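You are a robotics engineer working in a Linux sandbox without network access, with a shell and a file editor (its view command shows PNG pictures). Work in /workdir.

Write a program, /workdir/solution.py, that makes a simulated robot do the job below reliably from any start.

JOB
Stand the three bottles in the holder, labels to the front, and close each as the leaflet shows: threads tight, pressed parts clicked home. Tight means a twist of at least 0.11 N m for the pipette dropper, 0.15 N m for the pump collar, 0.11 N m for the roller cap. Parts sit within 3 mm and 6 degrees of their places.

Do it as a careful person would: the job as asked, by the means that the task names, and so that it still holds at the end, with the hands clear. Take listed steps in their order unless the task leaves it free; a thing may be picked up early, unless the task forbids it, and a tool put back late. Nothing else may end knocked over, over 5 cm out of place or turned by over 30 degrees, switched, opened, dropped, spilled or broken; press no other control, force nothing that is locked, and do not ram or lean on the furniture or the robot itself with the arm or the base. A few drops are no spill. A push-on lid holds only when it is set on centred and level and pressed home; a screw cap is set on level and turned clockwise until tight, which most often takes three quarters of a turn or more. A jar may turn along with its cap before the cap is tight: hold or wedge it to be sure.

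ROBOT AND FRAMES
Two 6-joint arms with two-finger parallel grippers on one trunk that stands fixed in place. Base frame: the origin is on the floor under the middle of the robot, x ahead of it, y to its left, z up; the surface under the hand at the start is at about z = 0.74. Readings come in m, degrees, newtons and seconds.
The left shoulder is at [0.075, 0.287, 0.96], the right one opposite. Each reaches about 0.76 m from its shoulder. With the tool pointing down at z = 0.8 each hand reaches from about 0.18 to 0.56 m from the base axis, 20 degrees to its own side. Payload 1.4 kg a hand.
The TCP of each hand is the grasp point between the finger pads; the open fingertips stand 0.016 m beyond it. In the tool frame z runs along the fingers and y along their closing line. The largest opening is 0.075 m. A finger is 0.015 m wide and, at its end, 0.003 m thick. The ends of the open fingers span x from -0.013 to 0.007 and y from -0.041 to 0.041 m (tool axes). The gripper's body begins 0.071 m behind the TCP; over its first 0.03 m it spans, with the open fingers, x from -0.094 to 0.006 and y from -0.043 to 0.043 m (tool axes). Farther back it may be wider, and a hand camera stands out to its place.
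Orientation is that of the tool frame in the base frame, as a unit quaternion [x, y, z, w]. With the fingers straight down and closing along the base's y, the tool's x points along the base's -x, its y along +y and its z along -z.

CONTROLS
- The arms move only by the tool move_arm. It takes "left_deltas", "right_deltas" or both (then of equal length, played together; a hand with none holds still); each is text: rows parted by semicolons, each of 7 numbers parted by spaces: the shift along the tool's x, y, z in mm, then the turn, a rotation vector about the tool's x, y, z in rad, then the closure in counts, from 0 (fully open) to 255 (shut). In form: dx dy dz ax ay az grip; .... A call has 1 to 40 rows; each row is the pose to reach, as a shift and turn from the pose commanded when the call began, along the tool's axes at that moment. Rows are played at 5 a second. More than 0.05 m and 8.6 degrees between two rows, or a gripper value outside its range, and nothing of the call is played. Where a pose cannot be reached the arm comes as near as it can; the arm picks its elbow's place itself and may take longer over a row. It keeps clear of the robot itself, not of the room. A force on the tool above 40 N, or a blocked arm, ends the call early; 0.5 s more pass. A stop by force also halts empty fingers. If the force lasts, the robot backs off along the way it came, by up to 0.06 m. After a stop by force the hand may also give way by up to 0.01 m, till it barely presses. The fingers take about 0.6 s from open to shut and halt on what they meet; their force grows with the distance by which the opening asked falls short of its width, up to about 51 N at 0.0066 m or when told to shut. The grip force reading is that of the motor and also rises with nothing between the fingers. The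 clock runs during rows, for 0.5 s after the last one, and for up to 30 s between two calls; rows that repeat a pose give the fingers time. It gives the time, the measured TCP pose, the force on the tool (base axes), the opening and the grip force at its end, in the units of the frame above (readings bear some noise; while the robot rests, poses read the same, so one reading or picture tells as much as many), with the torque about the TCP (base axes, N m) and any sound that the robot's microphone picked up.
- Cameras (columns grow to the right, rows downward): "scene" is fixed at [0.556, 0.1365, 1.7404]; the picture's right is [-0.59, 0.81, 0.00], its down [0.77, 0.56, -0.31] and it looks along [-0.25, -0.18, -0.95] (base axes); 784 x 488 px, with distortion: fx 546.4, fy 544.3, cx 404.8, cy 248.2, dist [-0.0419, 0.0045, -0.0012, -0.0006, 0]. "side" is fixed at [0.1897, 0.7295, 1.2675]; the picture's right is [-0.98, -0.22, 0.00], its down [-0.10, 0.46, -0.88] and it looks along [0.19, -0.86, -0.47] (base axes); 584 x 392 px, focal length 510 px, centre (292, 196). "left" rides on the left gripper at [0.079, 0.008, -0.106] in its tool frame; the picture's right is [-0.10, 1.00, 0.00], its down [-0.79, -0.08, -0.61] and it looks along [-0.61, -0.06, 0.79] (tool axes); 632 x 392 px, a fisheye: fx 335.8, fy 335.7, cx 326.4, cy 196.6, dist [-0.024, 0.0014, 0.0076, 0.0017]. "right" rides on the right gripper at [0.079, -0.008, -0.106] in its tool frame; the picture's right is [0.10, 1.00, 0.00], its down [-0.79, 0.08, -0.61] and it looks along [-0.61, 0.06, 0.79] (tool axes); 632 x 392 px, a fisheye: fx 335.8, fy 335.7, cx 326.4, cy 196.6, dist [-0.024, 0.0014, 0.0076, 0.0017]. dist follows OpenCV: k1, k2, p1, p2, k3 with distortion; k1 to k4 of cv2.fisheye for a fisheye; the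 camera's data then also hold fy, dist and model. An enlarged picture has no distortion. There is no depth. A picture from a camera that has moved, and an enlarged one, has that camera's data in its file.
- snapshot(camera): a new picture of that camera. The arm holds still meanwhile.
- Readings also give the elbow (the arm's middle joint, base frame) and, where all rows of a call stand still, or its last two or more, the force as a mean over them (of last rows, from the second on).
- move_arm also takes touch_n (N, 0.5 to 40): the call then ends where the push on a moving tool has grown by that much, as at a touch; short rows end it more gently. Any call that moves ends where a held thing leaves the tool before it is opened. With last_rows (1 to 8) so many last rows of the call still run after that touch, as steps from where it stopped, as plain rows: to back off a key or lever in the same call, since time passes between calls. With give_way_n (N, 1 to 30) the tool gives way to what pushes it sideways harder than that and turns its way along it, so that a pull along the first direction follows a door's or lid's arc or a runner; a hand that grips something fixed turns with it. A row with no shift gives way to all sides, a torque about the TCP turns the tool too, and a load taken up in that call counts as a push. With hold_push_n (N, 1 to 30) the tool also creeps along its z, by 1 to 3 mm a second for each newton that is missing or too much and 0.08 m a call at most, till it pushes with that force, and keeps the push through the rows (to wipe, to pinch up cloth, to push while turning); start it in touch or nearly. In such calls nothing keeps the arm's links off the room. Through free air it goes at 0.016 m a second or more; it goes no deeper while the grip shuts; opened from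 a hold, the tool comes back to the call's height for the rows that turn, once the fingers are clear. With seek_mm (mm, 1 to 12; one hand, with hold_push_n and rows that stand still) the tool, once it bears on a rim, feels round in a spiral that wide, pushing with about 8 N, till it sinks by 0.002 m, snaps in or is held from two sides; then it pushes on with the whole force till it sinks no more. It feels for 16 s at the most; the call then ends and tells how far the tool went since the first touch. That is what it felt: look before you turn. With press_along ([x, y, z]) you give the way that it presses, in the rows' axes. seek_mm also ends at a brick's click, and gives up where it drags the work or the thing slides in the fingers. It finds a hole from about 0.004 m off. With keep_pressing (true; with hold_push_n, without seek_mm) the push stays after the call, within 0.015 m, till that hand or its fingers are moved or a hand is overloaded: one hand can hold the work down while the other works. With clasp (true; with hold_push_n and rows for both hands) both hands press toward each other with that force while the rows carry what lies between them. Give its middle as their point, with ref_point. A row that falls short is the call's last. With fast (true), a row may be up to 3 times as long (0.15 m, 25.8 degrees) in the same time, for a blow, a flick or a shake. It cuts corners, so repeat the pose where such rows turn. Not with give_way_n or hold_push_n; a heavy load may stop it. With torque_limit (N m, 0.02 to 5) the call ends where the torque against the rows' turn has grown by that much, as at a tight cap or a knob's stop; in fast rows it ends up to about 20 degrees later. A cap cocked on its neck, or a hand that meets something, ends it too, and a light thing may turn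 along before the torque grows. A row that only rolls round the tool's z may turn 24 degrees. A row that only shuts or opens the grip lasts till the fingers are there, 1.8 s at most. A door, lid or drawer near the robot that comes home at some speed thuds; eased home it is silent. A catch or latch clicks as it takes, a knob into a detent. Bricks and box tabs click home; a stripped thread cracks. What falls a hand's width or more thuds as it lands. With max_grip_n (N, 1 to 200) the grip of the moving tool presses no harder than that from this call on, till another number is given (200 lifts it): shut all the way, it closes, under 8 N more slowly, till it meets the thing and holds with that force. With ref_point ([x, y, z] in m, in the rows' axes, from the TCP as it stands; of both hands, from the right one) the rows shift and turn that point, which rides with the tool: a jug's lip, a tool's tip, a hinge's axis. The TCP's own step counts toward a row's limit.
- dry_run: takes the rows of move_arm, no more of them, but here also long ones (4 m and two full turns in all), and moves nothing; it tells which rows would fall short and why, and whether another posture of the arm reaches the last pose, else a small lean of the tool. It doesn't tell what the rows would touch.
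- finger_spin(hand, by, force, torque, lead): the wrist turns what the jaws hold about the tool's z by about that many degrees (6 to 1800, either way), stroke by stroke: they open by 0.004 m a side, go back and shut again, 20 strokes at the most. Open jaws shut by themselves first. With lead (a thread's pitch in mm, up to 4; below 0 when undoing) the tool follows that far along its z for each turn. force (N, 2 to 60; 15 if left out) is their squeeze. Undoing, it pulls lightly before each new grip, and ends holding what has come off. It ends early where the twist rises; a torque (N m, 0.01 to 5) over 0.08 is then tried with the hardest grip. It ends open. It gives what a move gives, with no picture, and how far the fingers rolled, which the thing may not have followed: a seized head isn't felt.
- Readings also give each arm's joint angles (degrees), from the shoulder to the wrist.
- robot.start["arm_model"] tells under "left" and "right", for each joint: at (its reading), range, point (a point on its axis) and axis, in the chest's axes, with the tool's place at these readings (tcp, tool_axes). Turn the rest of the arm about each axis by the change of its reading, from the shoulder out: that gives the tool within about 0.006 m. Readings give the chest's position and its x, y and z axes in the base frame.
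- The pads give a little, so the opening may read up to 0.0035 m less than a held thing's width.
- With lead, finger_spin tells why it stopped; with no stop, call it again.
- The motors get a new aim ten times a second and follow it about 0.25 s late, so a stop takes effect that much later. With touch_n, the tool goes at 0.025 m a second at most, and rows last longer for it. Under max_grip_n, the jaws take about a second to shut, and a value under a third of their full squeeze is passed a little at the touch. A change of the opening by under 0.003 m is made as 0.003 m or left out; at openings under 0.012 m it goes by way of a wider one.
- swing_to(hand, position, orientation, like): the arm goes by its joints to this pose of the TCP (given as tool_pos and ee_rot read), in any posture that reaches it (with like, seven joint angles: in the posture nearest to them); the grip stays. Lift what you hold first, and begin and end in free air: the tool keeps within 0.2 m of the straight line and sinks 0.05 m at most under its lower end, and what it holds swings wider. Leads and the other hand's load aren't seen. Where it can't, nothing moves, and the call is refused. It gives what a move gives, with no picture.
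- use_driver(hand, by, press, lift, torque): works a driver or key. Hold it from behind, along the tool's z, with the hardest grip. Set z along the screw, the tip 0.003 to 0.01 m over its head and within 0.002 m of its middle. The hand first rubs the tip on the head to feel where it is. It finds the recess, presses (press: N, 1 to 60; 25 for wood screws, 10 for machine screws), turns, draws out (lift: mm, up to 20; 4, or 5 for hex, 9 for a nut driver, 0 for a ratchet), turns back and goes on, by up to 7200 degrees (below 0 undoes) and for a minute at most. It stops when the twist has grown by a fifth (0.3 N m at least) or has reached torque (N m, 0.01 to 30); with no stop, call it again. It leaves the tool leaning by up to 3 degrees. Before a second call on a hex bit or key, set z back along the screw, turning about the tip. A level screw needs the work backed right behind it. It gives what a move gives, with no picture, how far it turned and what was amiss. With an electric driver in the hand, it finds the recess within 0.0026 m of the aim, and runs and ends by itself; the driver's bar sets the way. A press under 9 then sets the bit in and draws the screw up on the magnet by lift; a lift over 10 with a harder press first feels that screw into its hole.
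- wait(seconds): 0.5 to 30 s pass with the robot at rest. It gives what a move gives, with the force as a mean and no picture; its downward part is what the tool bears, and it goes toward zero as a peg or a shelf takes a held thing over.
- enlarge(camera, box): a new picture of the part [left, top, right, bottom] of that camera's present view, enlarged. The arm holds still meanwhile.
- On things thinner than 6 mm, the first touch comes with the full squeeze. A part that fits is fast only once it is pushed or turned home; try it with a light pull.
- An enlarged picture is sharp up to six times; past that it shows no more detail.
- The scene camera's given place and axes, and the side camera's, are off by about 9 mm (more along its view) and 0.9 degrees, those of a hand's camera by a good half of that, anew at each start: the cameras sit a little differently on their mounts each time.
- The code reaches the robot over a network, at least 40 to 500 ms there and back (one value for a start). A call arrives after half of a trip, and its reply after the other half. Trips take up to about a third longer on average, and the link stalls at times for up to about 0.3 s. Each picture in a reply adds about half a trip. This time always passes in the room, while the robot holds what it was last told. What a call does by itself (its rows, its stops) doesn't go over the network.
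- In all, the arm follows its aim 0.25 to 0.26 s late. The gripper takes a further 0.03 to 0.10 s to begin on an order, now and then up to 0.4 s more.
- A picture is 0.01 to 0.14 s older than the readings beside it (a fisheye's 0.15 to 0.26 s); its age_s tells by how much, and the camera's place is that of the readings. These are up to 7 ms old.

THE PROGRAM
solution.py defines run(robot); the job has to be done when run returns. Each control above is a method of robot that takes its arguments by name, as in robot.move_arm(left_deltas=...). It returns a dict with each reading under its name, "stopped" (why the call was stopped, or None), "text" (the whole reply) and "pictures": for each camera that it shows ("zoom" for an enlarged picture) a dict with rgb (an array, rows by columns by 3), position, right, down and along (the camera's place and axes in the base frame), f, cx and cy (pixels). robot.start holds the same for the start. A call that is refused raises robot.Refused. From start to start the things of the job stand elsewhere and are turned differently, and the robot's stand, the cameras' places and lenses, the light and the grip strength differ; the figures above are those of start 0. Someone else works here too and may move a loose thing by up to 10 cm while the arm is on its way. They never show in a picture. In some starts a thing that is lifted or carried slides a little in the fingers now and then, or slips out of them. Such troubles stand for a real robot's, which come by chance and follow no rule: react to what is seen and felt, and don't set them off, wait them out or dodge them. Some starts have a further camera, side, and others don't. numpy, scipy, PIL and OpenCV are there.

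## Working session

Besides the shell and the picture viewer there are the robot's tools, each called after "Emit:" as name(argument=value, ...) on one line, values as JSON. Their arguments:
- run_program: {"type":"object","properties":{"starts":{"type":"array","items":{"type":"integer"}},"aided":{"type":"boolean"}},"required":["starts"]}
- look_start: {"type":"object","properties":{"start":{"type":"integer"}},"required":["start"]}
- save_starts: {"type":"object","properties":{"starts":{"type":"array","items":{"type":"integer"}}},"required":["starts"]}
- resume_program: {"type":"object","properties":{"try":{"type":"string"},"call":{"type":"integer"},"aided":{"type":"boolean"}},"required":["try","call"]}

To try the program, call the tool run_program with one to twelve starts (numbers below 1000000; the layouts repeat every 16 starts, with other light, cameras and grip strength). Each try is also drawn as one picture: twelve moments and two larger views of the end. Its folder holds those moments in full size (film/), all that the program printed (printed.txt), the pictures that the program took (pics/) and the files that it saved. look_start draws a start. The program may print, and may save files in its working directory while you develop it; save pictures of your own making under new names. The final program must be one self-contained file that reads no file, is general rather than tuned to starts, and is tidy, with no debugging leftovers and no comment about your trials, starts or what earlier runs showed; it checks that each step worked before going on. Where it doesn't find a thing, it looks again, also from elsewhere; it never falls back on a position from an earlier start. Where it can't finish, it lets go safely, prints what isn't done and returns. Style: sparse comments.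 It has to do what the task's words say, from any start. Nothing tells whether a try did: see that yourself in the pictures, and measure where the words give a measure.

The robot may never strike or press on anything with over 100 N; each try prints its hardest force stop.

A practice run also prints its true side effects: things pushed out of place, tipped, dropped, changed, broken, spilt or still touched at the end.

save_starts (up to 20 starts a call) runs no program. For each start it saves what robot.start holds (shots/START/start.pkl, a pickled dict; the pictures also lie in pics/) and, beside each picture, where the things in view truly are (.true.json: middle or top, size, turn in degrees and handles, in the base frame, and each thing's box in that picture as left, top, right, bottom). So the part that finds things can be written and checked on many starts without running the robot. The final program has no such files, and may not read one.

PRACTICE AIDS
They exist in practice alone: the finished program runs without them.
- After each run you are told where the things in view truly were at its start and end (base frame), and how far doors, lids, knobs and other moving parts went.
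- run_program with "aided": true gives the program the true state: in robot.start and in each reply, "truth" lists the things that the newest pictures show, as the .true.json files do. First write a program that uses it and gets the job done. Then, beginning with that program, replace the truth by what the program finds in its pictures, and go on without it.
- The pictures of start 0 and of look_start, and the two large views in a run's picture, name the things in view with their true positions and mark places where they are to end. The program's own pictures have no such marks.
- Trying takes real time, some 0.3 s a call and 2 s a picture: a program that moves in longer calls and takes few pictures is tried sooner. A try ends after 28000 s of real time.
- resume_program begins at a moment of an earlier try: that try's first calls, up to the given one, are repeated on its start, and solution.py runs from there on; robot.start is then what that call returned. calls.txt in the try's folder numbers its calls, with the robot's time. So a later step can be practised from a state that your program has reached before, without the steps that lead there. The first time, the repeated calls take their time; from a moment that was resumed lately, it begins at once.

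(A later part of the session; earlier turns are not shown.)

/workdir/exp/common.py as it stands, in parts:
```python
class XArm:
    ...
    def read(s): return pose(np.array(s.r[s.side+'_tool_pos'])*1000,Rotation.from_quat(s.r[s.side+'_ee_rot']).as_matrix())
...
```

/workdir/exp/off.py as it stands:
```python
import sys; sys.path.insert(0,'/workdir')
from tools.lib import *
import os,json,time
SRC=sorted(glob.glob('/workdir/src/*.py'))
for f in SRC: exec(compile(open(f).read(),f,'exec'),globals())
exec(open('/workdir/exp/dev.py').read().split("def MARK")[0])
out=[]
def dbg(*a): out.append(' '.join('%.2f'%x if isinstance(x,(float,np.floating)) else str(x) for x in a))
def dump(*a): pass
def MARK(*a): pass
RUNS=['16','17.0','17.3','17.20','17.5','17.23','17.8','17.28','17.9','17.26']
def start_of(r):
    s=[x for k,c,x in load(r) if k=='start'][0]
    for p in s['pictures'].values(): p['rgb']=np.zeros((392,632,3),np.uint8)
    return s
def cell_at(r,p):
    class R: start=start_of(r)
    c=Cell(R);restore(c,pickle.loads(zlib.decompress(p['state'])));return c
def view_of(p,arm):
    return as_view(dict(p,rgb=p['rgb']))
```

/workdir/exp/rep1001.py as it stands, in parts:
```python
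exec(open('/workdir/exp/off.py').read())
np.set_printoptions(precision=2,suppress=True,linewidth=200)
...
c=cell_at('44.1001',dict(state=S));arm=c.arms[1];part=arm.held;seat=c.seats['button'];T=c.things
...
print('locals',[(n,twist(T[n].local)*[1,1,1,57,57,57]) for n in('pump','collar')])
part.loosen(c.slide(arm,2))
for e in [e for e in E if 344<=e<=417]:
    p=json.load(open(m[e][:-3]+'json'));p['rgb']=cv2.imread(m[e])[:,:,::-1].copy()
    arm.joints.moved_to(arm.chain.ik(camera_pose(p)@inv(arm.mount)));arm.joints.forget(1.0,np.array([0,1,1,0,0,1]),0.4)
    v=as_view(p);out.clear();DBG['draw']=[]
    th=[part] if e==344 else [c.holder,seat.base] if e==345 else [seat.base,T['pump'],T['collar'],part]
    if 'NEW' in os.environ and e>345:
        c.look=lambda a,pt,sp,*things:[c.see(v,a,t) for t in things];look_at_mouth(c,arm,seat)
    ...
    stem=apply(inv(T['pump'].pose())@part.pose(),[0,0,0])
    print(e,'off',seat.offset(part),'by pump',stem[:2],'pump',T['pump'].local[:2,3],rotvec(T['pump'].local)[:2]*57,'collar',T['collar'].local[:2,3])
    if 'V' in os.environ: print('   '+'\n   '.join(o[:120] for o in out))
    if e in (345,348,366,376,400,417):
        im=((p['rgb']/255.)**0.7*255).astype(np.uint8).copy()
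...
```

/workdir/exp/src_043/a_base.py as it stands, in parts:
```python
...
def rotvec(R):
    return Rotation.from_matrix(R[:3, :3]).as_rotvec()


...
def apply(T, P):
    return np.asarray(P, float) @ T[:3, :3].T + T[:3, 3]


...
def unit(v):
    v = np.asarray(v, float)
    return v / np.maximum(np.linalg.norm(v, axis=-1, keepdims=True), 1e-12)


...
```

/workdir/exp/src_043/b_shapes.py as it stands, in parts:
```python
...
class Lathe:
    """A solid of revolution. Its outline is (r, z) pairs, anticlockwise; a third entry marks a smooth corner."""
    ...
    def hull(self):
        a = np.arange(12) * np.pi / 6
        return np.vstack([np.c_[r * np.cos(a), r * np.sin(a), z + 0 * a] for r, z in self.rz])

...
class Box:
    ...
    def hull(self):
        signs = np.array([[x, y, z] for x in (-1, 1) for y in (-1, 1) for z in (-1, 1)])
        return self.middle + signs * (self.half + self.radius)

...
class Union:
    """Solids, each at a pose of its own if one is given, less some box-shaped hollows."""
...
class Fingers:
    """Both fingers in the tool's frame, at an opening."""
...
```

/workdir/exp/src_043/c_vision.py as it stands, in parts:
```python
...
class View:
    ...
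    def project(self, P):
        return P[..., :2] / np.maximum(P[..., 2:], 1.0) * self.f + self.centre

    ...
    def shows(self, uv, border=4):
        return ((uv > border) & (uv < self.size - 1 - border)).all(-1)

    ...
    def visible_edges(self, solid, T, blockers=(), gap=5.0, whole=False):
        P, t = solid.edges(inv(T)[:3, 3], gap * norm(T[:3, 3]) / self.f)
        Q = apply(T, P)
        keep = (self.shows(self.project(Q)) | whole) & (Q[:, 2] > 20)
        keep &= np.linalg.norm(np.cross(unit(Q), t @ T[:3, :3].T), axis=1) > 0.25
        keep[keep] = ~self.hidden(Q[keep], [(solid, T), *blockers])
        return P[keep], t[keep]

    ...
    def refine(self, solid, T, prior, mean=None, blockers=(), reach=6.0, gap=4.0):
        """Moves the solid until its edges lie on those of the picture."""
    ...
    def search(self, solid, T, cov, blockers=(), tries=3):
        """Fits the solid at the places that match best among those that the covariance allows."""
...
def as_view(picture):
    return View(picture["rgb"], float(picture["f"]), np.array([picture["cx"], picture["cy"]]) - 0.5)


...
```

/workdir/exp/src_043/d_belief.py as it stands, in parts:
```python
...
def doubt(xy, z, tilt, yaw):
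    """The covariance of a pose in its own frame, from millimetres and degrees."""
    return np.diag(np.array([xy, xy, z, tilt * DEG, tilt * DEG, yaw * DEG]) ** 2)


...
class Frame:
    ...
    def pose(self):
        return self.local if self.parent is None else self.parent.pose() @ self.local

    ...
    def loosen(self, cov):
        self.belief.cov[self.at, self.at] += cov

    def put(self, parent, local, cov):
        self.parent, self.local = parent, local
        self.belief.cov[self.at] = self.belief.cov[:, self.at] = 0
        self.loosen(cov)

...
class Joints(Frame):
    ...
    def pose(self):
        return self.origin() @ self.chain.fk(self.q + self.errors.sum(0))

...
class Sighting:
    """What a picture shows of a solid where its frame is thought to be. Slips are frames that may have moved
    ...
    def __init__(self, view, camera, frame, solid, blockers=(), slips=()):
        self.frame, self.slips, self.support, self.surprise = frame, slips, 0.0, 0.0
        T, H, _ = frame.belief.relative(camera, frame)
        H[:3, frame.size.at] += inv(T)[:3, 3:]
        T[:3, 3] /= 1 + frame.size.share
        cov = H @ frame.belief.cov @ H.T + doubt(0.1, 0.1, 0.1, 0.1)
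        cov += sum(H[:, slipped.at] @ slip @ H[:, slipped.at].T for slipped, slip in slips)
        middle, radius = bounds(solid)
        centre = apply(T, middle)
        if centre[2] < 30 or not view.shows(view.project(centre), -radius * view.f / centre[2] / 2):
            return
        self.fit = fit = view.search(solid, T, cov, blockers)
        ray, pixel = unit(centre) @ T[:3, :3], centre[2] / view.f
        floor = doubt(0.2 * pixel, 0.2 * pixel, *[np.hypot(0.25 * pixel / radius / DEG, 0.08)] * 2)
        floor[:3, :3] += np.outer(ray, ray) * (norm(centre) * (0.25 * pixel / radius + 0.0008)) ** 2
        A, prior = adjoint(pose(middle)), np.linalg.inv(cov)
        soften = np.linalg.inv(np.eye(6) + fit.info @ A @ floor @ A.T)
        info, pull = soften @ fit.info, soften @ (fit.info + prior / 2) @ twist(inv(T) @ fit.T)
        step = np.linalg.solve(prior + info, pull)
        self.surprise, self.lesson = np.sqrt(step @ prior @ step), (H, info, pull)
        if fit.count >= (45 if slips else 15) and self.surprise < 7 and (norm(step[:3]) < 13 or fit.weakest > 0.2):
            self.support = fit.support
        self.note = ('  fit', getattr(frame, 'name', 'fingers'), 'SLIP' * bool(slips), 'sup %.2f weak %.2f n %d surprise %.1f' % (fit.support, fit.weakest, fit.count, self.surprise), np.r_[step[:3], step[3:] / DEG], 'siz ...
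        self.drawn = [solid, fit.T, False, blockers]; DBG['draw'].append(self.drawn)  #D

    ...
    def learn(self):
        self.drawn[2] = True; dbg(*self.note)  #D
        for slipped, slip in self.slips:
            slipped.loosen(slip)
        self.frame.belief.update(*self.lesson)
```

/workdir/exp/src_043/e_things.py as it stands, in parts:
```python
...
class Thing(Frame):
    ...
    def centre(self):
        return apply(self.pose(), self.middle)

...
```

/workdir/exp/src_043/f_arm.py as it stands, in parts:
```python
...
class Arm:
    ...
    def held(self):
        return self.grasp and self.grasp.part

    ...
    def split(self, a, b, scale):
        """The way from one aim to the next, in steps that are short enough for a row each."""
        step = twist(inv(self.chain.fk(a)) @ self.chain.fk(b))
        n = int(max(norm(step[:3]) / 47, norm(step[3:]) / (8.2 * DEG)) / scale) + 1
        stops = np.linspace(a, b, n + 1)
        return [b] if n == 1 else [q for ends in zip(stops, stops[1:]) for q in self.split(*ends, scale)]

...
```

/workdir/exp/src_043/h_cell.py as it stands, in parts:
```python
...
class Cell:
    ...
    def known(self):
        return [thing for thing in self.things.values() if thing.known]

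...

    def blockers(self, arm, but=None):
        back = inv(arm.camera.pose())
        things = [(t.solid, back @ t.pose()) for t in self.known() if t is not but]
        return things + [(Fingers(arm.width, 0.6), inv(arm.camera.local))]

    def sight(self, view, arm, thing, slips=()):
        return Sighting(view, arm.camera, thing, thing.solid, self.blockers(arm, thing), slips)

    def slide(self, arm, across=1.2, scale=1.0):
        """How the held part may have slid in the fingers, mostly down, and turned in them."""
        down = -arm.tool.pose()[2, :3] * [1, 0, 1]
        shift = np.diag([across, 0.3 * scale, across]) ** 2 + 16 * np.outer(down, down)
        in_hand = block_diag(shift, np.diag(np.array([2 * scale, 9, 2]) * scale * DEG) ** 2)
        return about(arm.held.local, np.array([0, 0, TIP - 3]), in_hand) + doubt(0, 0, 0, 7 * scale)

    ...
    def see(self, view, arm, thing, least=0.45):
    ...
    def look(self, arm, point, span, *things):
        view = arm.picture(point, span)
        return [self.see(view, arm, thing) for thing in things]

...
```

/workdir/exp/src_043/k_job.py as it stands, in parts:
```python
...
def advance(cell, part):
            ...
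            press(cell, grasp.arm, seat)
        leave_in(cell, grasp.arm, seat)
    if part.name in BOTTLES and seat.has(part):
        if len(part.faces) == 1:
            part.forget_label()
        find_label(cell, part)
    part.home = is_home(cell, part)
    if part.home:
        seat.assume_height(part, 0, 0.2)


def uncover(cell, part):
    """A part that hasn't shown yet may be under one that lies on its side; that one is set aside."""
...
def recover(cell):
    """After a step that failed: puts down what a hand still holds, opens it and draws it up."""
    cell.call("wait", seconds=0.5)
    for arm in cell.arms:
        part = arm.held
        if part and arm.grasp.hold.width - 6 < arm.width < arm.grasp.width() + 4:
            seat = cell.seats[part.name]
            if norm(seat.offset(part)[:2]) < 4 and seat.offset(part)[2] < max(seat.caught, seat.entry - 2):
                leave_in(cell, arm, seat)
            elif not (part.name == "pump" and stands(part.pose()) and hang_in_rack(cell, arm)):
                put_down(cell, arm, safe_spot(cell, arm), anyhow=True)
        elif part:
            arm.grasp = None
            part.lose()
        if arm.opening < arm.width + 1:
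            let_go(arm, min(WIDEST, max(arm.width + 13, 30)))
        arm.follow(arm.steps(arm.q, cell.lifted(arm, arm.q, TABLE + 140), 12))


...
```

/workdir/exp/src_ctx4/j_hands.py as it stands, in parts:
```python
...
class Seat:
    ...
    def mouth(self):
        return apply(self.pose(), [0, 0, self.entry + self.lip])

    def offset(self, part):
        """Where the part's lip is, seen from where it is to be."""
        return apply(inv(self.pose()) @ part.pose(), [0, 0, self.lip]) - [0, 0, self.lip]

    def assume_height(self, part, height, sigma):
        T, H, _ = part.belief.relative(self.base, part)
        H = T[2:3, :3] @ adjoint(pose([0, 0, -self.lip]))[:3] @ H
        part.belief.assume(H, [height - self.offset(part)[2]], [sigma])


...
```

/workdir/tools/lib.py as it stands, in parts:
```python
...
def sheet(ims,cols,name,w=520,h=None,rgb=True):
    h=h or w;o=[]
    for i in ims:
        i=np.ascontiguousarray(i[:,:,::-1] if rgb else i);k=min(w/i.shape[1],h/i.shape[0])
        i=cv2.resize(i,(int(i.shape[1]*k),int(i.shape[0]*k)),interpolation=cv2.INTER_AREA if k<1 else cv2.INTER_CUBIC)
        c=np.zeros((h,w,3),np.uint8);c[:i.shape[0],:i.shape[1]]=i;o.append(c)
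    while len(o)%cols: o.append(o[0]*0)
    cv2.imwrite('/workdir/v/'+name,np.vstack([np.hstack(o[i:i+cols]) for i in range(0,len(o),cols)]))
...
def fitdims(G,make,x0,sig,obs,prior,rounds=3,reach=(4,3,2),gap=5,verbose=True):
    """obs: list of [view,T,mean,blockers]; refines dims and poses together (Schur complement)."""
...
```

```bash
cd /workdir && python3 - <<'E'
import sys;sys.path.insert(0,'/workdir')
from tools.ed import *
sub('src/h_cell.py','''    def blockers(self, arm, but=None):
        back = inv(arm.camera.pose())
        things = [(t.solid, back @ t.pose()) for t in self.known() if t is not but]''','''    def blockers(self, arm, *but):
        back = inv(arm.camera.pose())
        things = [(t.solid, back @ t.pose()) for t in self.known() if t not in but]''')
sub('src/h_cell.py','''        return Sighting(view, arm.camera, thing, thing.solid, self.blockers(arm, thing), slips)
''','''        """A bottle is fitted in one piece with the closures that are home on it."""
        load = [t for t in self.known() if t.parent is thing and t.home and thing.home]
        solid = Union(thing.solid, *[(t.solid, t.local) for t in load]) if load else thing.solid
        return Sighting(view, arm.camera, thing, solid, self.blockers(arm, thing, *load), slips)
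''')
sub('src/d_belief.py','''        if centre[2] < 30 or not view.shows(view.project(centre), -radius * view.f / centre[2] / 2):
            return
''','''        if centre[2] < 30 or not (view.shows(view.project(centre), -radius * view.f / centre[2] / 2)
                                  or view.shows(view.project(apply(T, solid.hull()))).mean() > 0.5):
            return
''')
sub('src/j_hands.py','''    part = arm.held
    below = [seat.base] + [thing for thing in cell.known() if thing.parent is seat.base and seat.base is not cell.holder]
    *bases, seen = cell.look(arm, (seat.mouth() + part.centre()) / 2, 1.3 * part.span, *below, part)
    return seen and any(bases)
''','''    part = arm.held
    return all(cell.look(arm, (seat.mouth() + part.centre()) / 2, 1.3 * part.span, seat.base, part))
''')
sub('src/k_job.py','''        seat.assume_height(part, 0, 0.2)
''','''        seat.assume_height(part, 0, 0.2)
        if part.name in CLOSURES:
            part.put(seat.base, pose(part.local[2, 3] * UP), doubt(0.1, 0.1, 0.1, 0))
''')
E
grep -n "blockers(" src/*.py | grep -v "def " ; python3 - <<'E'
s=open('/workdir/exp/rep1001.py').read()
s=s.replace("part.loosen(c.slide(arm,2))","part.loosen(c.slide(arm,2))\nfor n in('pump','collar'): T[n].put(seat.base,pose(T[n].local[2,3]*UP),doubt(.1,.1,.1,0))").replace("<=e<=417]","<=e<=417 or 827<=e<=922]")
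s=s.replace("    v=as_view(p)","    if e==827: arm.grasp=None;part.known=False\n    v=as_view(p)").replace("if 'NEW' in os.environ and e>345:","if e>800: c.see(v,arm,seat.base)\n    elif e>345:").replace("(345,348,366,376,400,417)","(345,348,366,417,831,864)")
s=s.replace("print(e,'off',seat.offset(part),'by pump',stem[:2],'pump',T['pump'].local[:2,3],rotvec(T['pump'].local)[:2]*57,'collar',T['collar'].local[:2,3])","print(e,'off',seat.offset(part),[o[6:100] for o in out if 'green' in o])")
open('/workdir/exp/rep1001.py','w').write(s)
E
python3 exp/rep1001.py | cut -c1-150 | awk 'NR<16||NR%3==0'
```

```text
src/h_cell.py:66:        return Sighting(view, arm.camera, thing, solid, self.blockers(arm, thing, *load), slips)
src/i_find.py:159:    P = P[~view.hidden(P, [(BOTTLE_BODY, T), *cell.blockers(arm, bottle)])]
src/i_find.py:245:        shown = view.shows(view.project(P)) & ~view.hidden(P, cell.blockers(arm, bottle))
src/i_find.py:275:    return (view.shows(view.project(P), 12) & ~view.hidden(P, cell.blockers(arm, thing))).mean() > 0.85
locals [('pump', array([ -0.08,   0.14,  74.94,  -1.18,  -0.14, -10.1 ])), ('collar', array([  0.03,  -0.19,  65.67,   0.11,  -0.12, -99.36]))]
344 off [ 3.05 -3.54 27.58] []
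345 off [ 3.34 -3.69 27.47] ['green bottle  sup 0.48 weak 0.36 n 271 surprise 1.2 [-0.14  0.06 -0.04 -0.07 -0.08 -0.05] size']
348 off [-0.85 -2.03 16.79] ['green bottle SLIP sup 0.52 weak 0.30 n 580 surprise 1.5 [ 1.62 -0.28  1.69 -0.22 -0.62 -1.69] ']
350 off [ 0.63 -2.79 16.84] ['green bottle  sup 0.52 weak 0.31 n 581 surprise 1.2 [-0.6   1.4  -0.11  0.1  -0.24 -0.24] size']
352 off [ 1.35 -4.02 17.08] ['green bottle  sup 0.51 weak 0.33 n 561 surprise 0.7 [-0.33  0.17 -0.01 -0.02 -0.05 -0.05] size']
354 off [ 1.87 -5.56 17.31] ['green bottle  sup 0.51 weak 0.30 n 552 surprise 0.5 [-0.31 -0.05  0.05 -0.05  0.   -0.02] size']
356 off [ 2.17 -4.   17.43] ['green bottle  sup 0.52 weak 0.32 n 563 surprise 1.3 [ 0.92 -0.43 -0.02 -0.03 -0.01  0.11] size']
359 off [ 2.89 -1.13  5.19] ['green bottle  sup 0.58 weak 0.22 n 485 surprise 1.5 [ 0.82  0.54 -0.85  0.17 -0.07  0.03] size']
362 off [ 1.08 -4.09 21.38] ['green bottle  sup 0.55 weak 0.33 n 542 surprise 1.2 [ 0.57 -1.15  0.54 -0.24 -0.08 -0.25] size']
364 off [ 1.86 -4.17 21.8 ] ['green bottle  sup 0.53 weak 0.33 n 540 surprise 0.8 [-0.09 -0.56  0.14 -0.13  0.04 -0.  ] size']
366 off [ 3.6  -1.55 21.62] ['green bottle  sup 0.56 weak 0.31 n 564 surprise 0.5 [ 0.27  0.27  0.11  0.03 -0.04 -0.01] size']
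368 off [ 2.97 -3.83 22.12] ['green bottle  sup 0.53 weak 0.34 n 543 surprise 1.0 [ 0.39 -0.33  0.11 -0.07  0.03  0.07] size']
371 off [ 3.93 -0.08  4.93] ['green bottle  sup 0.61 weak 0.29 n 467 surprise 1.4 [ 0.12  0.9  -0.57  0.22 -0.04 -0.1 ] size']
374 off [ 2.57 -3.07 21.03] ['green bottle  sup 0.53 weak 0.28 n 552 surprise 1.1 [ 0.12 -0.48  0.59 -0.11 -0.02 -0.18] size']
381 off [4.71 0.14 4.84] ['green bottle  sup 0.62 weak 0.27 n 461 surprise 1.3 [ 0.24  0.82 -0.54  0.2  -0.04 -0.06] size']
388 off [ 2.58 -4.04 23.2 ] ['green bottle  sup 0.53 weak 0.31 n 532 surprise 0.5 [-0.26  0.2   0.1   0.01  0.03 -0.04] size']
396 off [ 5.39 -3.44 21.91] ['green bottle  sup 0.53 weak 0.30 n 551 surprise 0.4 [-0.13 -0.1   0.1  -0.03  0.01 -0.03] size']
403 off [ 7.35 -1.8   4.27] ['green bottle  sup 0.60 weak 0.25 n 483 surprise 1.5 [ 0.58  0.75 -0.73  0.18 -0.09 -0.05] size']
410 off [ 7.26 -3.68 20.23] ['green bottle  sup 0.52 weak 0.29 n 545 surprise 0.9 [ 0.32 -0.22  0.14 -0.06  0.01  0.03] size']
417 off [ 8.86  1.94 -0.52] ['green bottle  sup 0.62 weak 0.44 n 403 surprise 1.2 [ 0.48  0.14 -0.32  0.12 -0.03 -0.05] size']
831 off [ 13.35 -11.3   22.68] ['green bottle  sup 0.47 weak 0.11 n 267 surprise 1.7 [-0.38 -1.35  0.25 -0.27  0.44  0.2 ] size']
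837 off [ 10.81 -11.13  23.79] ['green bottle  sup 0.49 weak 0.12 n 311 surprise 1.7 [ 0.72 -0.57  0.1  -0.14  0.02  0.13] size']
845 off [10.13 -8.64 22.59] ['green bottle  sup 0.57 weak 0.17 n 359 surprise 1.3 [ 0.1   0.97  0.09 -0.1  -0.26 -0.12] size']
853 off [ 7.03 -7.73 22.45] ['green bottle  sup 0.53 weak 0.17 n 354 surprise 2.5 [ 2.49 -0.55 -0.02 -0.16 -0.36  0.42] size']
859 off [ 7.84 -7.11 20.49] ['green bottle  sup 0.53 weak 0.16 n 267 surprise 1.3 [-0.54 -0.06  0.34 -0.13  0.11 -0.05] size']
867 off [  6.81 -10.23  23.19] ['green bottle SLIP sup 0.59 weak 0.18 n 353 surprise 0.4 [ 1.09 -0.02 -0.05 -0.2  -0.22  0.17] ']
873 off [ 9.07 -5.6  22.94] ['green bottle  sup 0.53 weak 0.14 n 350 surprise 1.6 [ 0.08  0.06 -0.21  0.22 -0.    0.05] size']
880 off [11.63 -5.04 10.59] ['SEEN green bottle  sup 0.45 weak 0.18 n 351 surprise 4.5 [-3.15  0.32  0.11  0.54 -0.11 -0.43]']
887 off [ 7.47 -6.13 21.17] ['green bottle  sup 0.54 weak 0.21 n 264 surprise 1.0 [ 0.08 -0.34 -0.04 -0.06  0.11  0.03] size']
895 off [ 5.07 -6.75 21.7 ] ['green bottle  sup 0.48 weak 0.19 n 301 surprise 0.9 [ 1.64 -1.28  1.31 -0.41 -0.2   0.37] size']
903 off [ 8.07 -7.96 24.09] ['SEEN green bottle  sup 0.43 weak 0.07 n 260 surprise 2.5 [ 1.3   2.01  0.78 -0.14 -0.74 -0.16]']
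909 off [ 9.53 -5.97 23.03] ['green bottle  sup 0.51 weak 0.19 n 259 surprise 2.1 [-0.07 -0.11  0.12 -0.31  0.06  0.01] size']
917 off [ 8.88 -6.46 22.36] ['green bottle  sup 0.55 weak 0.40 n 273 surprise 1.6 [ 0.68  0.3   0.14 -0.13  0.02  0.09] size']
```

View /workdir/v/a.jpg

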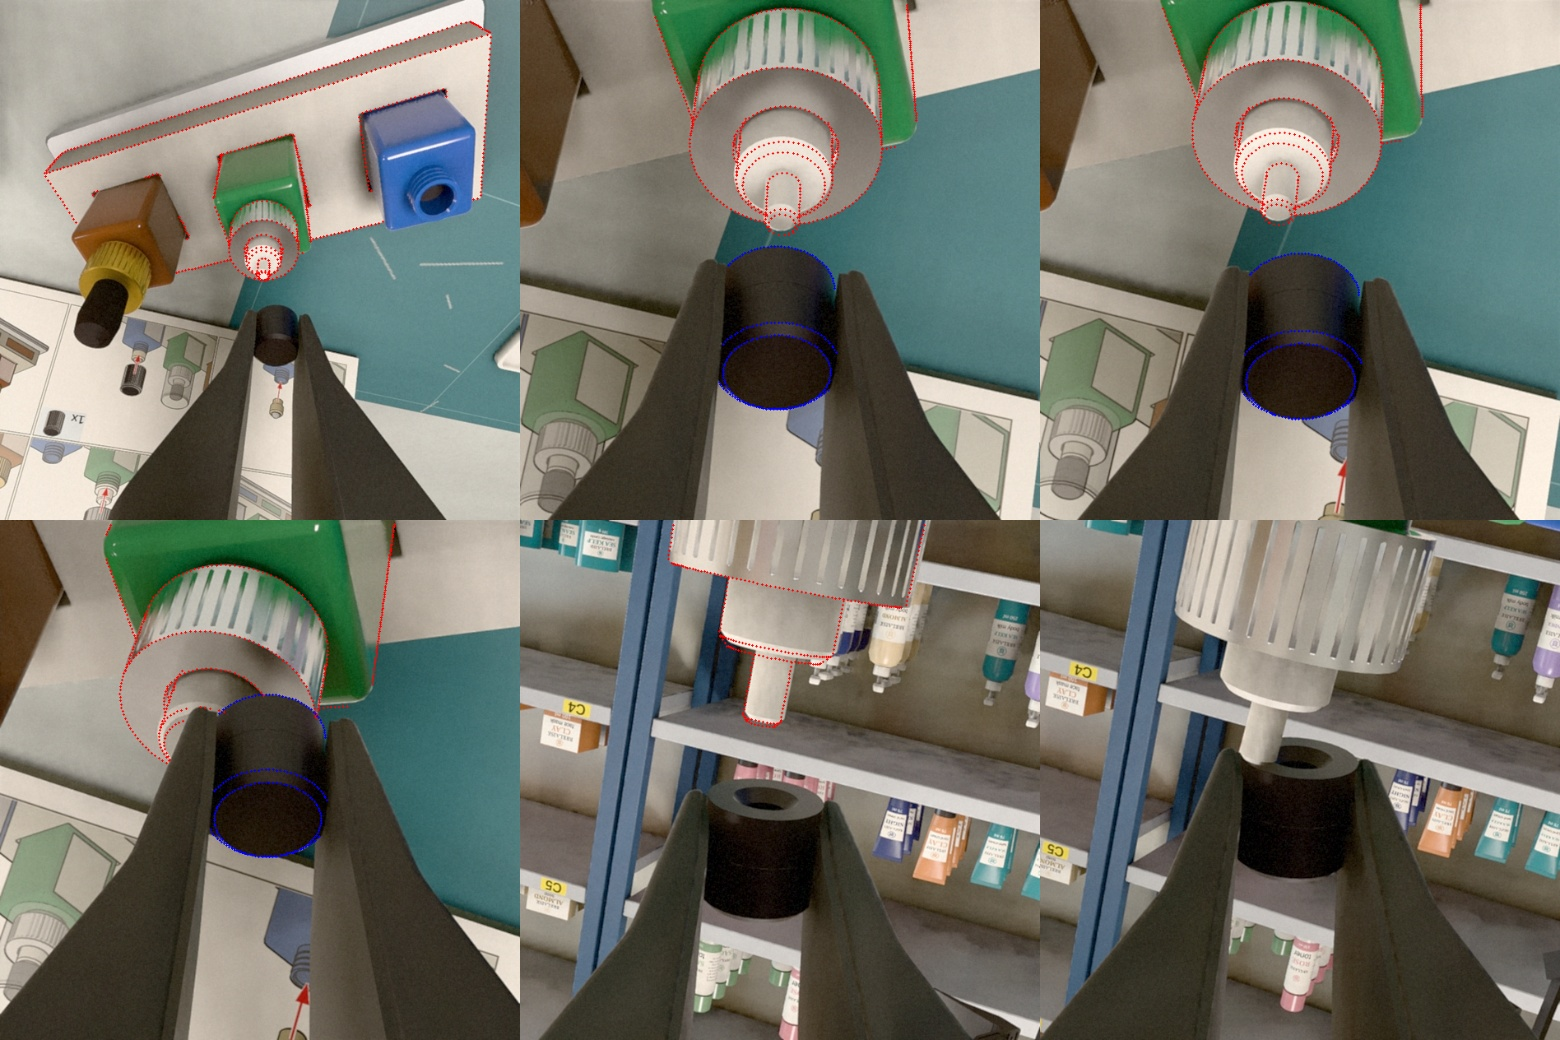

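```bash
cd /workdir && sed -n 1,200p tools/lib.py | grep -n "def " ; grep -A12 "def pics" tools/lib.py; cat > exp/unioncal.py <<'E'
exec(open('/workdir/exp/off.py').read())
np.set_printoptions(precision=2,suppress=True,linewidth=200)
cases=[]
for d in sorted(glob.glob('/workdir/runs/04[014]_*')):
    r='%d.%s'%(int(d.split('/')[-1][:3]),d.split('start')[1]);L=load(r)
    for tag in ('over button','over cover','over cap','over dropper','over collar'):
        at=[c for k,c,x in L if k=='mark' and x[0]==tag]
        if not at: continue
        p=[x for k,c,x in L if k=='pic' and x['at']>at[0]][0]
        f='%s/p%03d.jpg'%(d,p['n'])
        if not os.path.exists(f): continue
        p=dict(p,rgb=cv2.imread(f)[:,:,::-1].copy());c=cell_at(r,p);arm=[a for a in c.arms if a.held][0];seat=c.seats[arm.held.name]
        load_=[t for t in c.known() if t.parent is seat.base and t.home]
        v=as_view(p)
        for t in [seat.base]+load_: 
            s=Sighting(v,arm.camera,t,t.solid,c.blockers(arm,t))
            if s.support>.45: s.learn()
        top=load_[-1] if tag!='over cover' else c.things['collar']
        T=inv(arm.camera.pose())@seat.base.pose()
        cases.append((tag,r,p,T,[t.name for t in load_],seat.base.solid,c.blockers(arm,seat.base,*load_),seat.base.name,[(type(b).__name__) for b,_ in c.blockers(arm,seat.base,*load_)][:0]))
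pickle.dump([(a,b,{k:v for k,v in p.items() if k not in('state','truth','fits')},T,n,base,[(s if isinstance(s,Fingers) else ([k for k in SHAPES if SHAPES[k] is s or LABELLED.get(k) is s]+['?'])[0],B) if not isinstance(s,Fingers) else (('F',s.width/1.02),B) for s,B in bl]) for a,b,p,T,n,_,bl,base,_ in cases],open('/tmp/uc.pkl','wb'))
print(len(cases))
E
python3 exp/unioncal.py
```

```text
3:def rd(r):
8:def load(r):
16:    def __missing__(s,k):
19:def pics(r): return [Pic(x,dir=rd(r),call=c) for k,c,x in load(r) if k=='pic']
20:def sheet(ims,cols,name,w=520,h=None,rgb=True):
28:def src(*names,g=None):
32:def draw(v,items,k=1,blockers=(),crop=None):
44:def fitdims(G,make,x0,sig,obs,prior,rounds=3,reach=(4,3,2),gap=5,verbose=True):
68:def plots(panels,cols,name,w=260,h=220):
83:def show(G,r,ns,name='a.jpg',cols=4,w=480,plain=False,crop=None):
def pics(r): return [Pic(x,dir=rd(r),call=c) for k,c,x in load(r) if k=='pic']
def sheet(ims,cols,name,w=520,h=None,rgb=True):
    h=h or w;o=[]
    for i in ims:
        i=np.ascontiguousarray(i[:,:,::-1] if rgb else i);k=min(w/i.shape[1],h/i.shape[0])
        i=cv2.resize(i,(int(i.shape[1]*k),int(i.shape[0]*k)),interpolation=cv2.INTER_AREA if k<1 else cv2.INTER_CUBIC)
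        c=np.zeros((h,w,3),np.uint8);c[:i.shape[0],:i.shape[1]]=i;o.append(c)
    while len(o)%cols: o.append(o[0]*0)
    cv2.imwrite('/workdir/v/'+name,np.vstack([np.hstack(o[i:i+cols]) for i in range(0,len(o),cols)]))
def src(*names,g=None):
    for n in names:
        f=glob.glob('/workdir/src/%s_*.py'%n)[0]
        exec(compile(open(f).read(),f,'exec'),g)
129
```

```bash
cd /workdir && cat > exp/unioncal2.py <<'E'
exec(open('/workdir/exp/off.py').read())
np.set_printoptions(precision=2,suppress=True,linewidth=200)
C=pickle.load(open('/tmp/uc.pkl','rb'))
def blk(bl): return [(Fingers(s[1],.6) if isinstance(s,tuple) else SHAPES[s],B) for s,B in bl]
prior=np.linalg.inv(doubt(2,2,1.5,1.5))
def fit(case,dz,view):
    tag,r,p,T,names,base,bl=case
    U=Union(LABELLED[base],*[(SHAPES[n],pose([0,0,CLOSURES[n][1]+dz.get(n,0)])) for n in names])
    f=view.refine(U,T,prior,T,blk(bl),7.0);f=view.refine(U,f.T,prior,T,blk(bl),3.0);return f
tag,name,base=sys.argv[1],sys.argv[2],eval(sys.argv[3]);grid=[-.9,-.6,-.3,0,.3,.6,.9];R=[]
for case in C:
    if case[0]!=tag: continue
    v=as_view(case[2]);R.append([fit(case,dict(base,**{n:base.get(n,0)+d for n in name.split('+')}),v).support for d in grid])
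R=np.array(R);print(tag,name,base,'mean',R.mean(0),'min',R.min(0),'best',[grid[i] for i in R.argmax(1)])
E
(python3 exp/unioncal2.py 'over button' pump '{"collar":.2}' & python3 exp/unioncal2.py 'over button' pump+collar '{"collar":.2}'; wait; python3 exp/unioncal2.py 'over cap' ball '{}' & python3 exp/unioncal2.py 'over dropper' wiper '{}'; wait;  python3 exp/unioncal2.py 'over collar' pump '{}' & python3 exp/unioncal2.py 'over cover' button '{"collar":.2}'; wait)
```

```text
over button pump {'collar': 0.2} mean [0.59 0.59 0.57 0.55 0.53 0.51 0.49] min [0.21 0.22 0.24 0.25 0.25 0.23 0.23] best [-0.9, -0.9, -0.9, -0.9, -0.3, -0.6, -0.9, -0.9, -0.9, -0.9, -0.6, -0.3, -0.6, 0, -0.9, -0.3, -0.3, -0.6, -0.9, 0.3, -0.3, -0.9, -0.9, -0.3, -0.9, -0.9]
over button pump+collar {'collar': 0.2} mean [0.51 0.53 0.54 0.55 0.55 0.56 0.55] min [0.2  0.2  0.23 0.25 0.24 0.24 0.24] best [-0.3, 0.9, -0.3, 0.3, -0.3, 0.6, 0, 0.3, 0.3, 0.3, 0.3, 0.6, 0.9, 0.9, -0.3, 0.9, 0.9, -0.3, 0.3, 0.6, 0.9, 0.3, 0.3, -0.3, 0.3, 0.9]
over dropper wiper {} mean [0.62 0.63 0.64 0.66 0.7  0.69 0.67] min [0.43 0.42 0.39 0.5  0.61 0.6  0.59] best [0.3, 0, 0.6, 0, 0.9, 0.3, 0.6, 0.9, 0.6, -0.9, 0.3, 0.6, 0, 0.3, 0.6, 0, 0, -0.6, 0.3, 0.6, -0.6, 0.3, -0.9, 0.3, 0.9, 0.3]
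over cap ball {} mean [0.63 0.68 0.72 0.75 0.75 0.78 0.79] min [0.54 0.57 0.61 0.69 0.69 0.72 0.71] best [0.9, 0, 0.9, 0.9, 0, 0.9, 0.9, 0.6, 0.9, 0.6, 0.6, 0.6, 0.9, 0.9, 0.9, 0.6, 0.9, 0.9, 0, 0.9, 0.6, 0.6, 0.6, 0, 0.6]
over collar pump {} mean [0.6  0.63 0.68 0.67 0.65 0.62 0.56] min [0.4  0.43 0.44 0.44 0.43 0.4  0.39] best [-0.3, -0.3, -0.9, -0.3, -0.3, -0.3, -0.3, 0.6, 0.6, -0.3, -0.3, 0, -0.3, -0.3, 0, -0.3, -0.3, -0.3, -0.3, -0.3, -0.3, 0.6, -0.3, -0.3, -0.3, 0.9]
over cover button {'collar': 0.2} mean [0.61 0.62 0.65 0.66 0.65 0.63 0.62] min [0.46 0.49 0.52 0.57 0.51 0.48 0.49] best [-0.3, -0.3, 0.3, -0.3, 0, 0.3, -0.9, 0, 0, 0.6, 0, 0.3, 0, 0, 0.3, 0.9, 0.3, -0.3, -0.3, 0.3, 0, -0.6, -0.3, -0.3, -0.3, 0]
```

```bash
cd /workdir && sed -n 32,67p tools/lib.py; cat > exp/unioncal3.py <<'E'
exec(open('/workdir/exp/unioncal2.py').read().split("tag,name,base=")[0])
ims=[];S=[]
for case in C:
    if case[0]!='over button': continue
    v=as_view(case[2]);f=fit(case,{'collar':.5,'pump':-.3},v);S.append((round(f.support,2),case[1]))
    U=Union(LABELLED[case[5]],*[(SHAPES[n],pose([0,0,CLOSURES[n][1]+{'collar':.5,'pump':-.3}[n]])) for n in case[4]])
    im=case[2]['rgb'].copy();P,t=v.visible_edges(U,f.T,blk(case[6]),5.0)
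    for u in v.project(apply(f.T,P)): cv2.circle(im,tuple(np.round(u).astype(int).tolist()),1,(255,0,0),-1)
    u=v.project(apply(f.T,[0,0,82])).astype(int);im=cv2.getRectSubPix(im,(390,390),(float(u[0]),float(u[1])));cv2.putText(im,'%s %.2f'%(case[1],f.support),(3,14),0,0.5,(255,255,0),1);ims.append((f.support,im))
print(sorted(S));ims.sort(key=lambda x:x[0]);sheet([i for _,i in ims[:4]+ims[10:14]],4,'a.jpg',390)
E
python3 exp/unioncal3.py
```

```text
def draw(v,items,k=1,blockers=(),crop=None):
    im=np.clip(v.rgb,0,255).astype(np.uint8)
    im=cv2.resize(im,None,fx=k,fy=k,interpolation=cv2.INTER_CUBIC);allp=[]
    for s,T in items:
        P,t=v.visible_edges(s,T,[b for b in list(items)+list(blockers) if b[1] is not T])
        if len(P)==0: continue
        Q,uv,n=v.outline(P,t,T);off,cl=v.nearest_edges(uv,n,2.0)
        for u,o,c in zip((uv+.5)*k-.5,off,cl):
            cv2.circle(im,(int(round(u[0])),int(round(u[1]))),1,(0,255,0) if c>.5 and abs(o)<.8 else (255,0,0),-1);allp.append(u)
    if crop is not None and allp:
        a=np.maximum(np.min(allp,0)-crop,0).astype(int);b=(np.max(allp,0)+crop).astype(int);im=im[a[1]:b[1],a[0]:b[0]]
    return im
def fitdims(G,make,x0,sig,obs,prior,rounds=3,reach=(4,3,2),gap=5,verbose=True):
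    """obs: list of [view,T,mean,blockers]; refines dims and poses together (Schur complement)."""
    from scipy.spatial import cKDTree
    x=np.array(x0,float);x0=x.copy();sig=np.array(sig,float)
    for it in range(rounds*3):
        r=reach[min(it//3,len(reach)-1)];H=np.diag(1/sig**2);b=H@(x0-x);S=make(x);keep=[];res=[]
        Sd=[make(x+0.05*np.eye(len(x))[j]) for j in range(len(x))]
        for o in obs:
            v,T,mean,bl=o[:4];pr=o[4] if len(o)>4 else prior
            P,t=v.visible_edges(S,T,bl,gap)
            if len(P)<8: continue
            Q,uv,n=v.outline(P,t,T);off,cl=v.nearest_edges(uv,n,r)
            g=np.c_[n,-(n*Q[:,:2]).sum(1)/Q[:,2]]*v.f/Q[:,2:]@T[:3,:3];J=np.c_[g,np.cross(P,g)];D=[]
            for s in Sd:
                P2,t2=s.edges(G['inv'](T)[:3,3],gap*np.linalg.norm(T[:3,3])/v.f);d,i=cKDTree(np.c_[P2,t2*3]).query(np.c_[P,t*3])
                e=P2[i]-P;tm=G['unit'](t+t2[i]);e-=tm*(e*tm).sum(1)[:,None];e[np.linalg.norm(e,axis=1)>.12]=0
                D.append((e*g).sum(1)/.05)
            D=np.array(D).T;w=cl/(1+(off/(r/3))**2)**2*min(1,60/len(P))/.3**2
            A=J.T@(w[:,None]*J)+pr;B=J.T@(w[:,None]*D);a=J.T@(w*off)+pr@G['twist'](G['inv'](T)@mean);Ai=np.linalg.inv(A)
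            H+=D.T@(w[:,None]*D)-B.T@Ai@B;b+=D.T@(w*off)-B.T@Ai@a;keep.append((o,Ai,a,B));res.append((cl*np.exp(-.5*(off/.8)**2)).mean())
        dx=np.linalg.solve(H,b);x+=dx
        for o,Ai,a,B in keep:o[1]=o[1]@G['from_twist'](Ai@(a-B@dx))
    if verbose: print('dims',x,'\n  sd',np.sqrt(np.diag(np.linalg.inv(H))),'support',np.round(np.mean(res),3),np.round(np.min(res),3))
    return x
[(0.22, '41.124'), (0.25, '40.104'), (0.35, '41.112'), (0.53, '41.116'), (0.53, '44.1006'), (0.54, '41.143'), (0.55, '41.127'), (0.56, '40.111'), (0.57, '40.100'), (0.61, '41.126'), (0.62, '40.103'), (0.62, '41.113'), (0.62, '44.1001'), (0.63, '41.120'), (0.65, '40.101'), (0.65, '40.105'), (0.66, '41.123'), (0.67, '40.110'), (0.68, '40.107'), (0.68, '40.109'), (0.69, '40.102'), (0.71, '40.108'), (0.72, '40.106'), (0.73, '41.115'), (0.74, '41.125'), (0.78, '41.114')]
```

View /workdir/v/a.jpg

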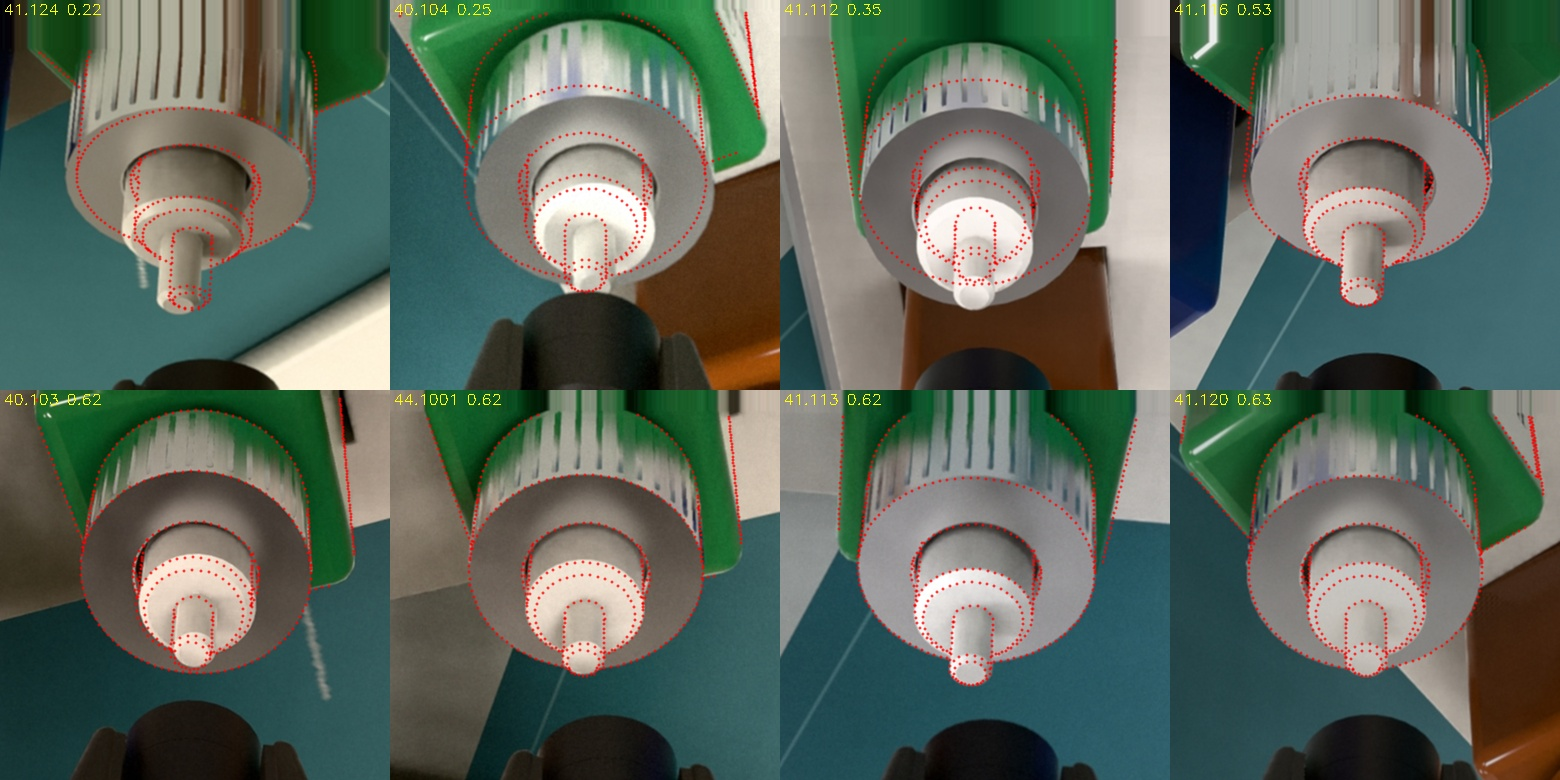

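```bash
cd /workdir && cat > exp/unioncal4.py <<'E'
exec(open('/workdir/exp/unioncal2.py').read().split("tag,name,base=")[0])
G=globals()
def cases(tag,dz):
    obs=[]
    for case in C:
        if case[0]!=tag: continue
        v=as_view(case[2]);tag,r,p,T,names,base,bl=case
        U=Union(LABELLED[base],*[(SHAPES[n],pose([0,0,CLOSURES[n][1]+dz.get(n,0)])) for n in names])
        f=v.search(U,T,doubt(1.5,1.5,1,1),blk(bl))
        if f.support>.5: obs.append([v,f.T,T,blk(bl),prior,r])
    return obs
def at(n,z,d=(0,0)): return (SHAPES[n],pose([*d,CLOSURES[n][1]+z]))
w=sys.argv[1]
if w=='button':
    obs=cases('over button',{'collar':.5,'pump':-.3});print(len(obs))
    def pump(x): return Lathe((0,-59.3),(5.3,-15,SMOOTH),(5.3,0),(10,0),(10,2.6),(6.5+x[4],2.6),(6.5+x[4],12.05+x[2]),(5.55+x[4],13.05+x[2]),(2.2+x[5],13.05+x[2]),(2.2+x[5],20.6+x[3]),(1.75+x[5],21.1+x[3]),(0,21.1+x[3]))
    x=fitdims(G,lambda x:Union(LABELLED['green bottle'],(pump(x),pose([0,0,75+x[0]])),at('collar',x[1])),[-.3,.5,0,0,0,0],[1,1,.01,1,.3,.3],obs,prior,rounds=2,reach=(3,2))
    for o in obs:
        side=unit(np.cross(UP,inv(o[1])[:3,3]))[:2];fw=np.array([side[1],-side[0]])
        y=fitdims(G,lambda y:Union(LABELLED['green bottle'],(pump(x),pose([*(y[0]*side+y[1]*fw),75+x[0]])),at('collar',x[1])),[0,0],[1,1],[o],prior,rounds=2,reach=(4,2),verbose=False);print(o[5],y,end='; ')
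else:
    for tag,n,base,z in (('over cap','ball','blue bottle',.6),('over dropper','wiper','brown bottle',.3),('over collar','pump','green bottle',-.3)):
        obs=cases(tag,{n:z});print(n,len(obs));fitdims(G,lambda x:Union(LABELLED[base],at(n,x[0])),[z],[1],obs,prior,rounds=2,reach=(3,2))
    obs=cases('over cover',{'collar':.5,'pump':-.3});print('cover',len(obs));fitdims(G,lambda x:Union(LABELLED['green bottle'],at('pump',-.3),at('collar',x[0]),at('button',x[1])),[.5,0],[1,1],obs,prior,rounds=2,reach=(3,2))
E
python3 exp/unioncal4.py button > /tmp/u1 & python3 exp/unioncal4.py rest; wait; cat /tmp/u1
```

```text
ball 25
dims [0.75] 
  sd [0.01] support 0.704 0.639
wiper 26
dims [0.39] 
  sd [0.01] support 0.698 0.618
pump 26
dims [-0.24] 
  sd [0.01] support 0.603 0.5
cover 26
dims [0.82 0.65] 
  sd [0.01 0.02] support 0.648 0.525
26
dims [-0.17  0.68 -0.   -0.03  0.06  0.06] 
  sd [0.03 0.02 0.01 0.02 0.   0.  ] support 0.556 0.413
40.100 [-0.43  0.43]; 40.101 [0.03 0.05]; 40.102 [0.25 0.15]; 40.103 [-0.27  0.3 ]; 40.104 [0.07 0.11]; 40.105 [-0.16 -0.02]; 40.106 [0.06 0.23]; 40.107 [0.16 0.09]; 40.108 [0.03 0.09]; 40.109 [0.09 0.13]; 40.110 [-0.17 -0.1 ]; 40.111 [ 0.43 -0.17]; 41.112 [-0.04 -0.44]; 41.113 [ 0.11 -0.5 ]; 41.114 [0.06 0.03]; 41.115 [ 0.02 -0.15]; 41.116 [ 0.54 -0.17]; 41.120 [-0.37  0.04]; 41.123 [-0.02  0.23]; 41.124 [ 0.16 -0.05]; 41.125 [-0.04 -0.19]; 41.126 [-0.19  0.54]; 41.127 [-0.54  0.11]; 41.143 [-0.48 -0.06]; 44.1001 [0.03 0.23]; 44.1006 [-0.42  0.26]; 
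```

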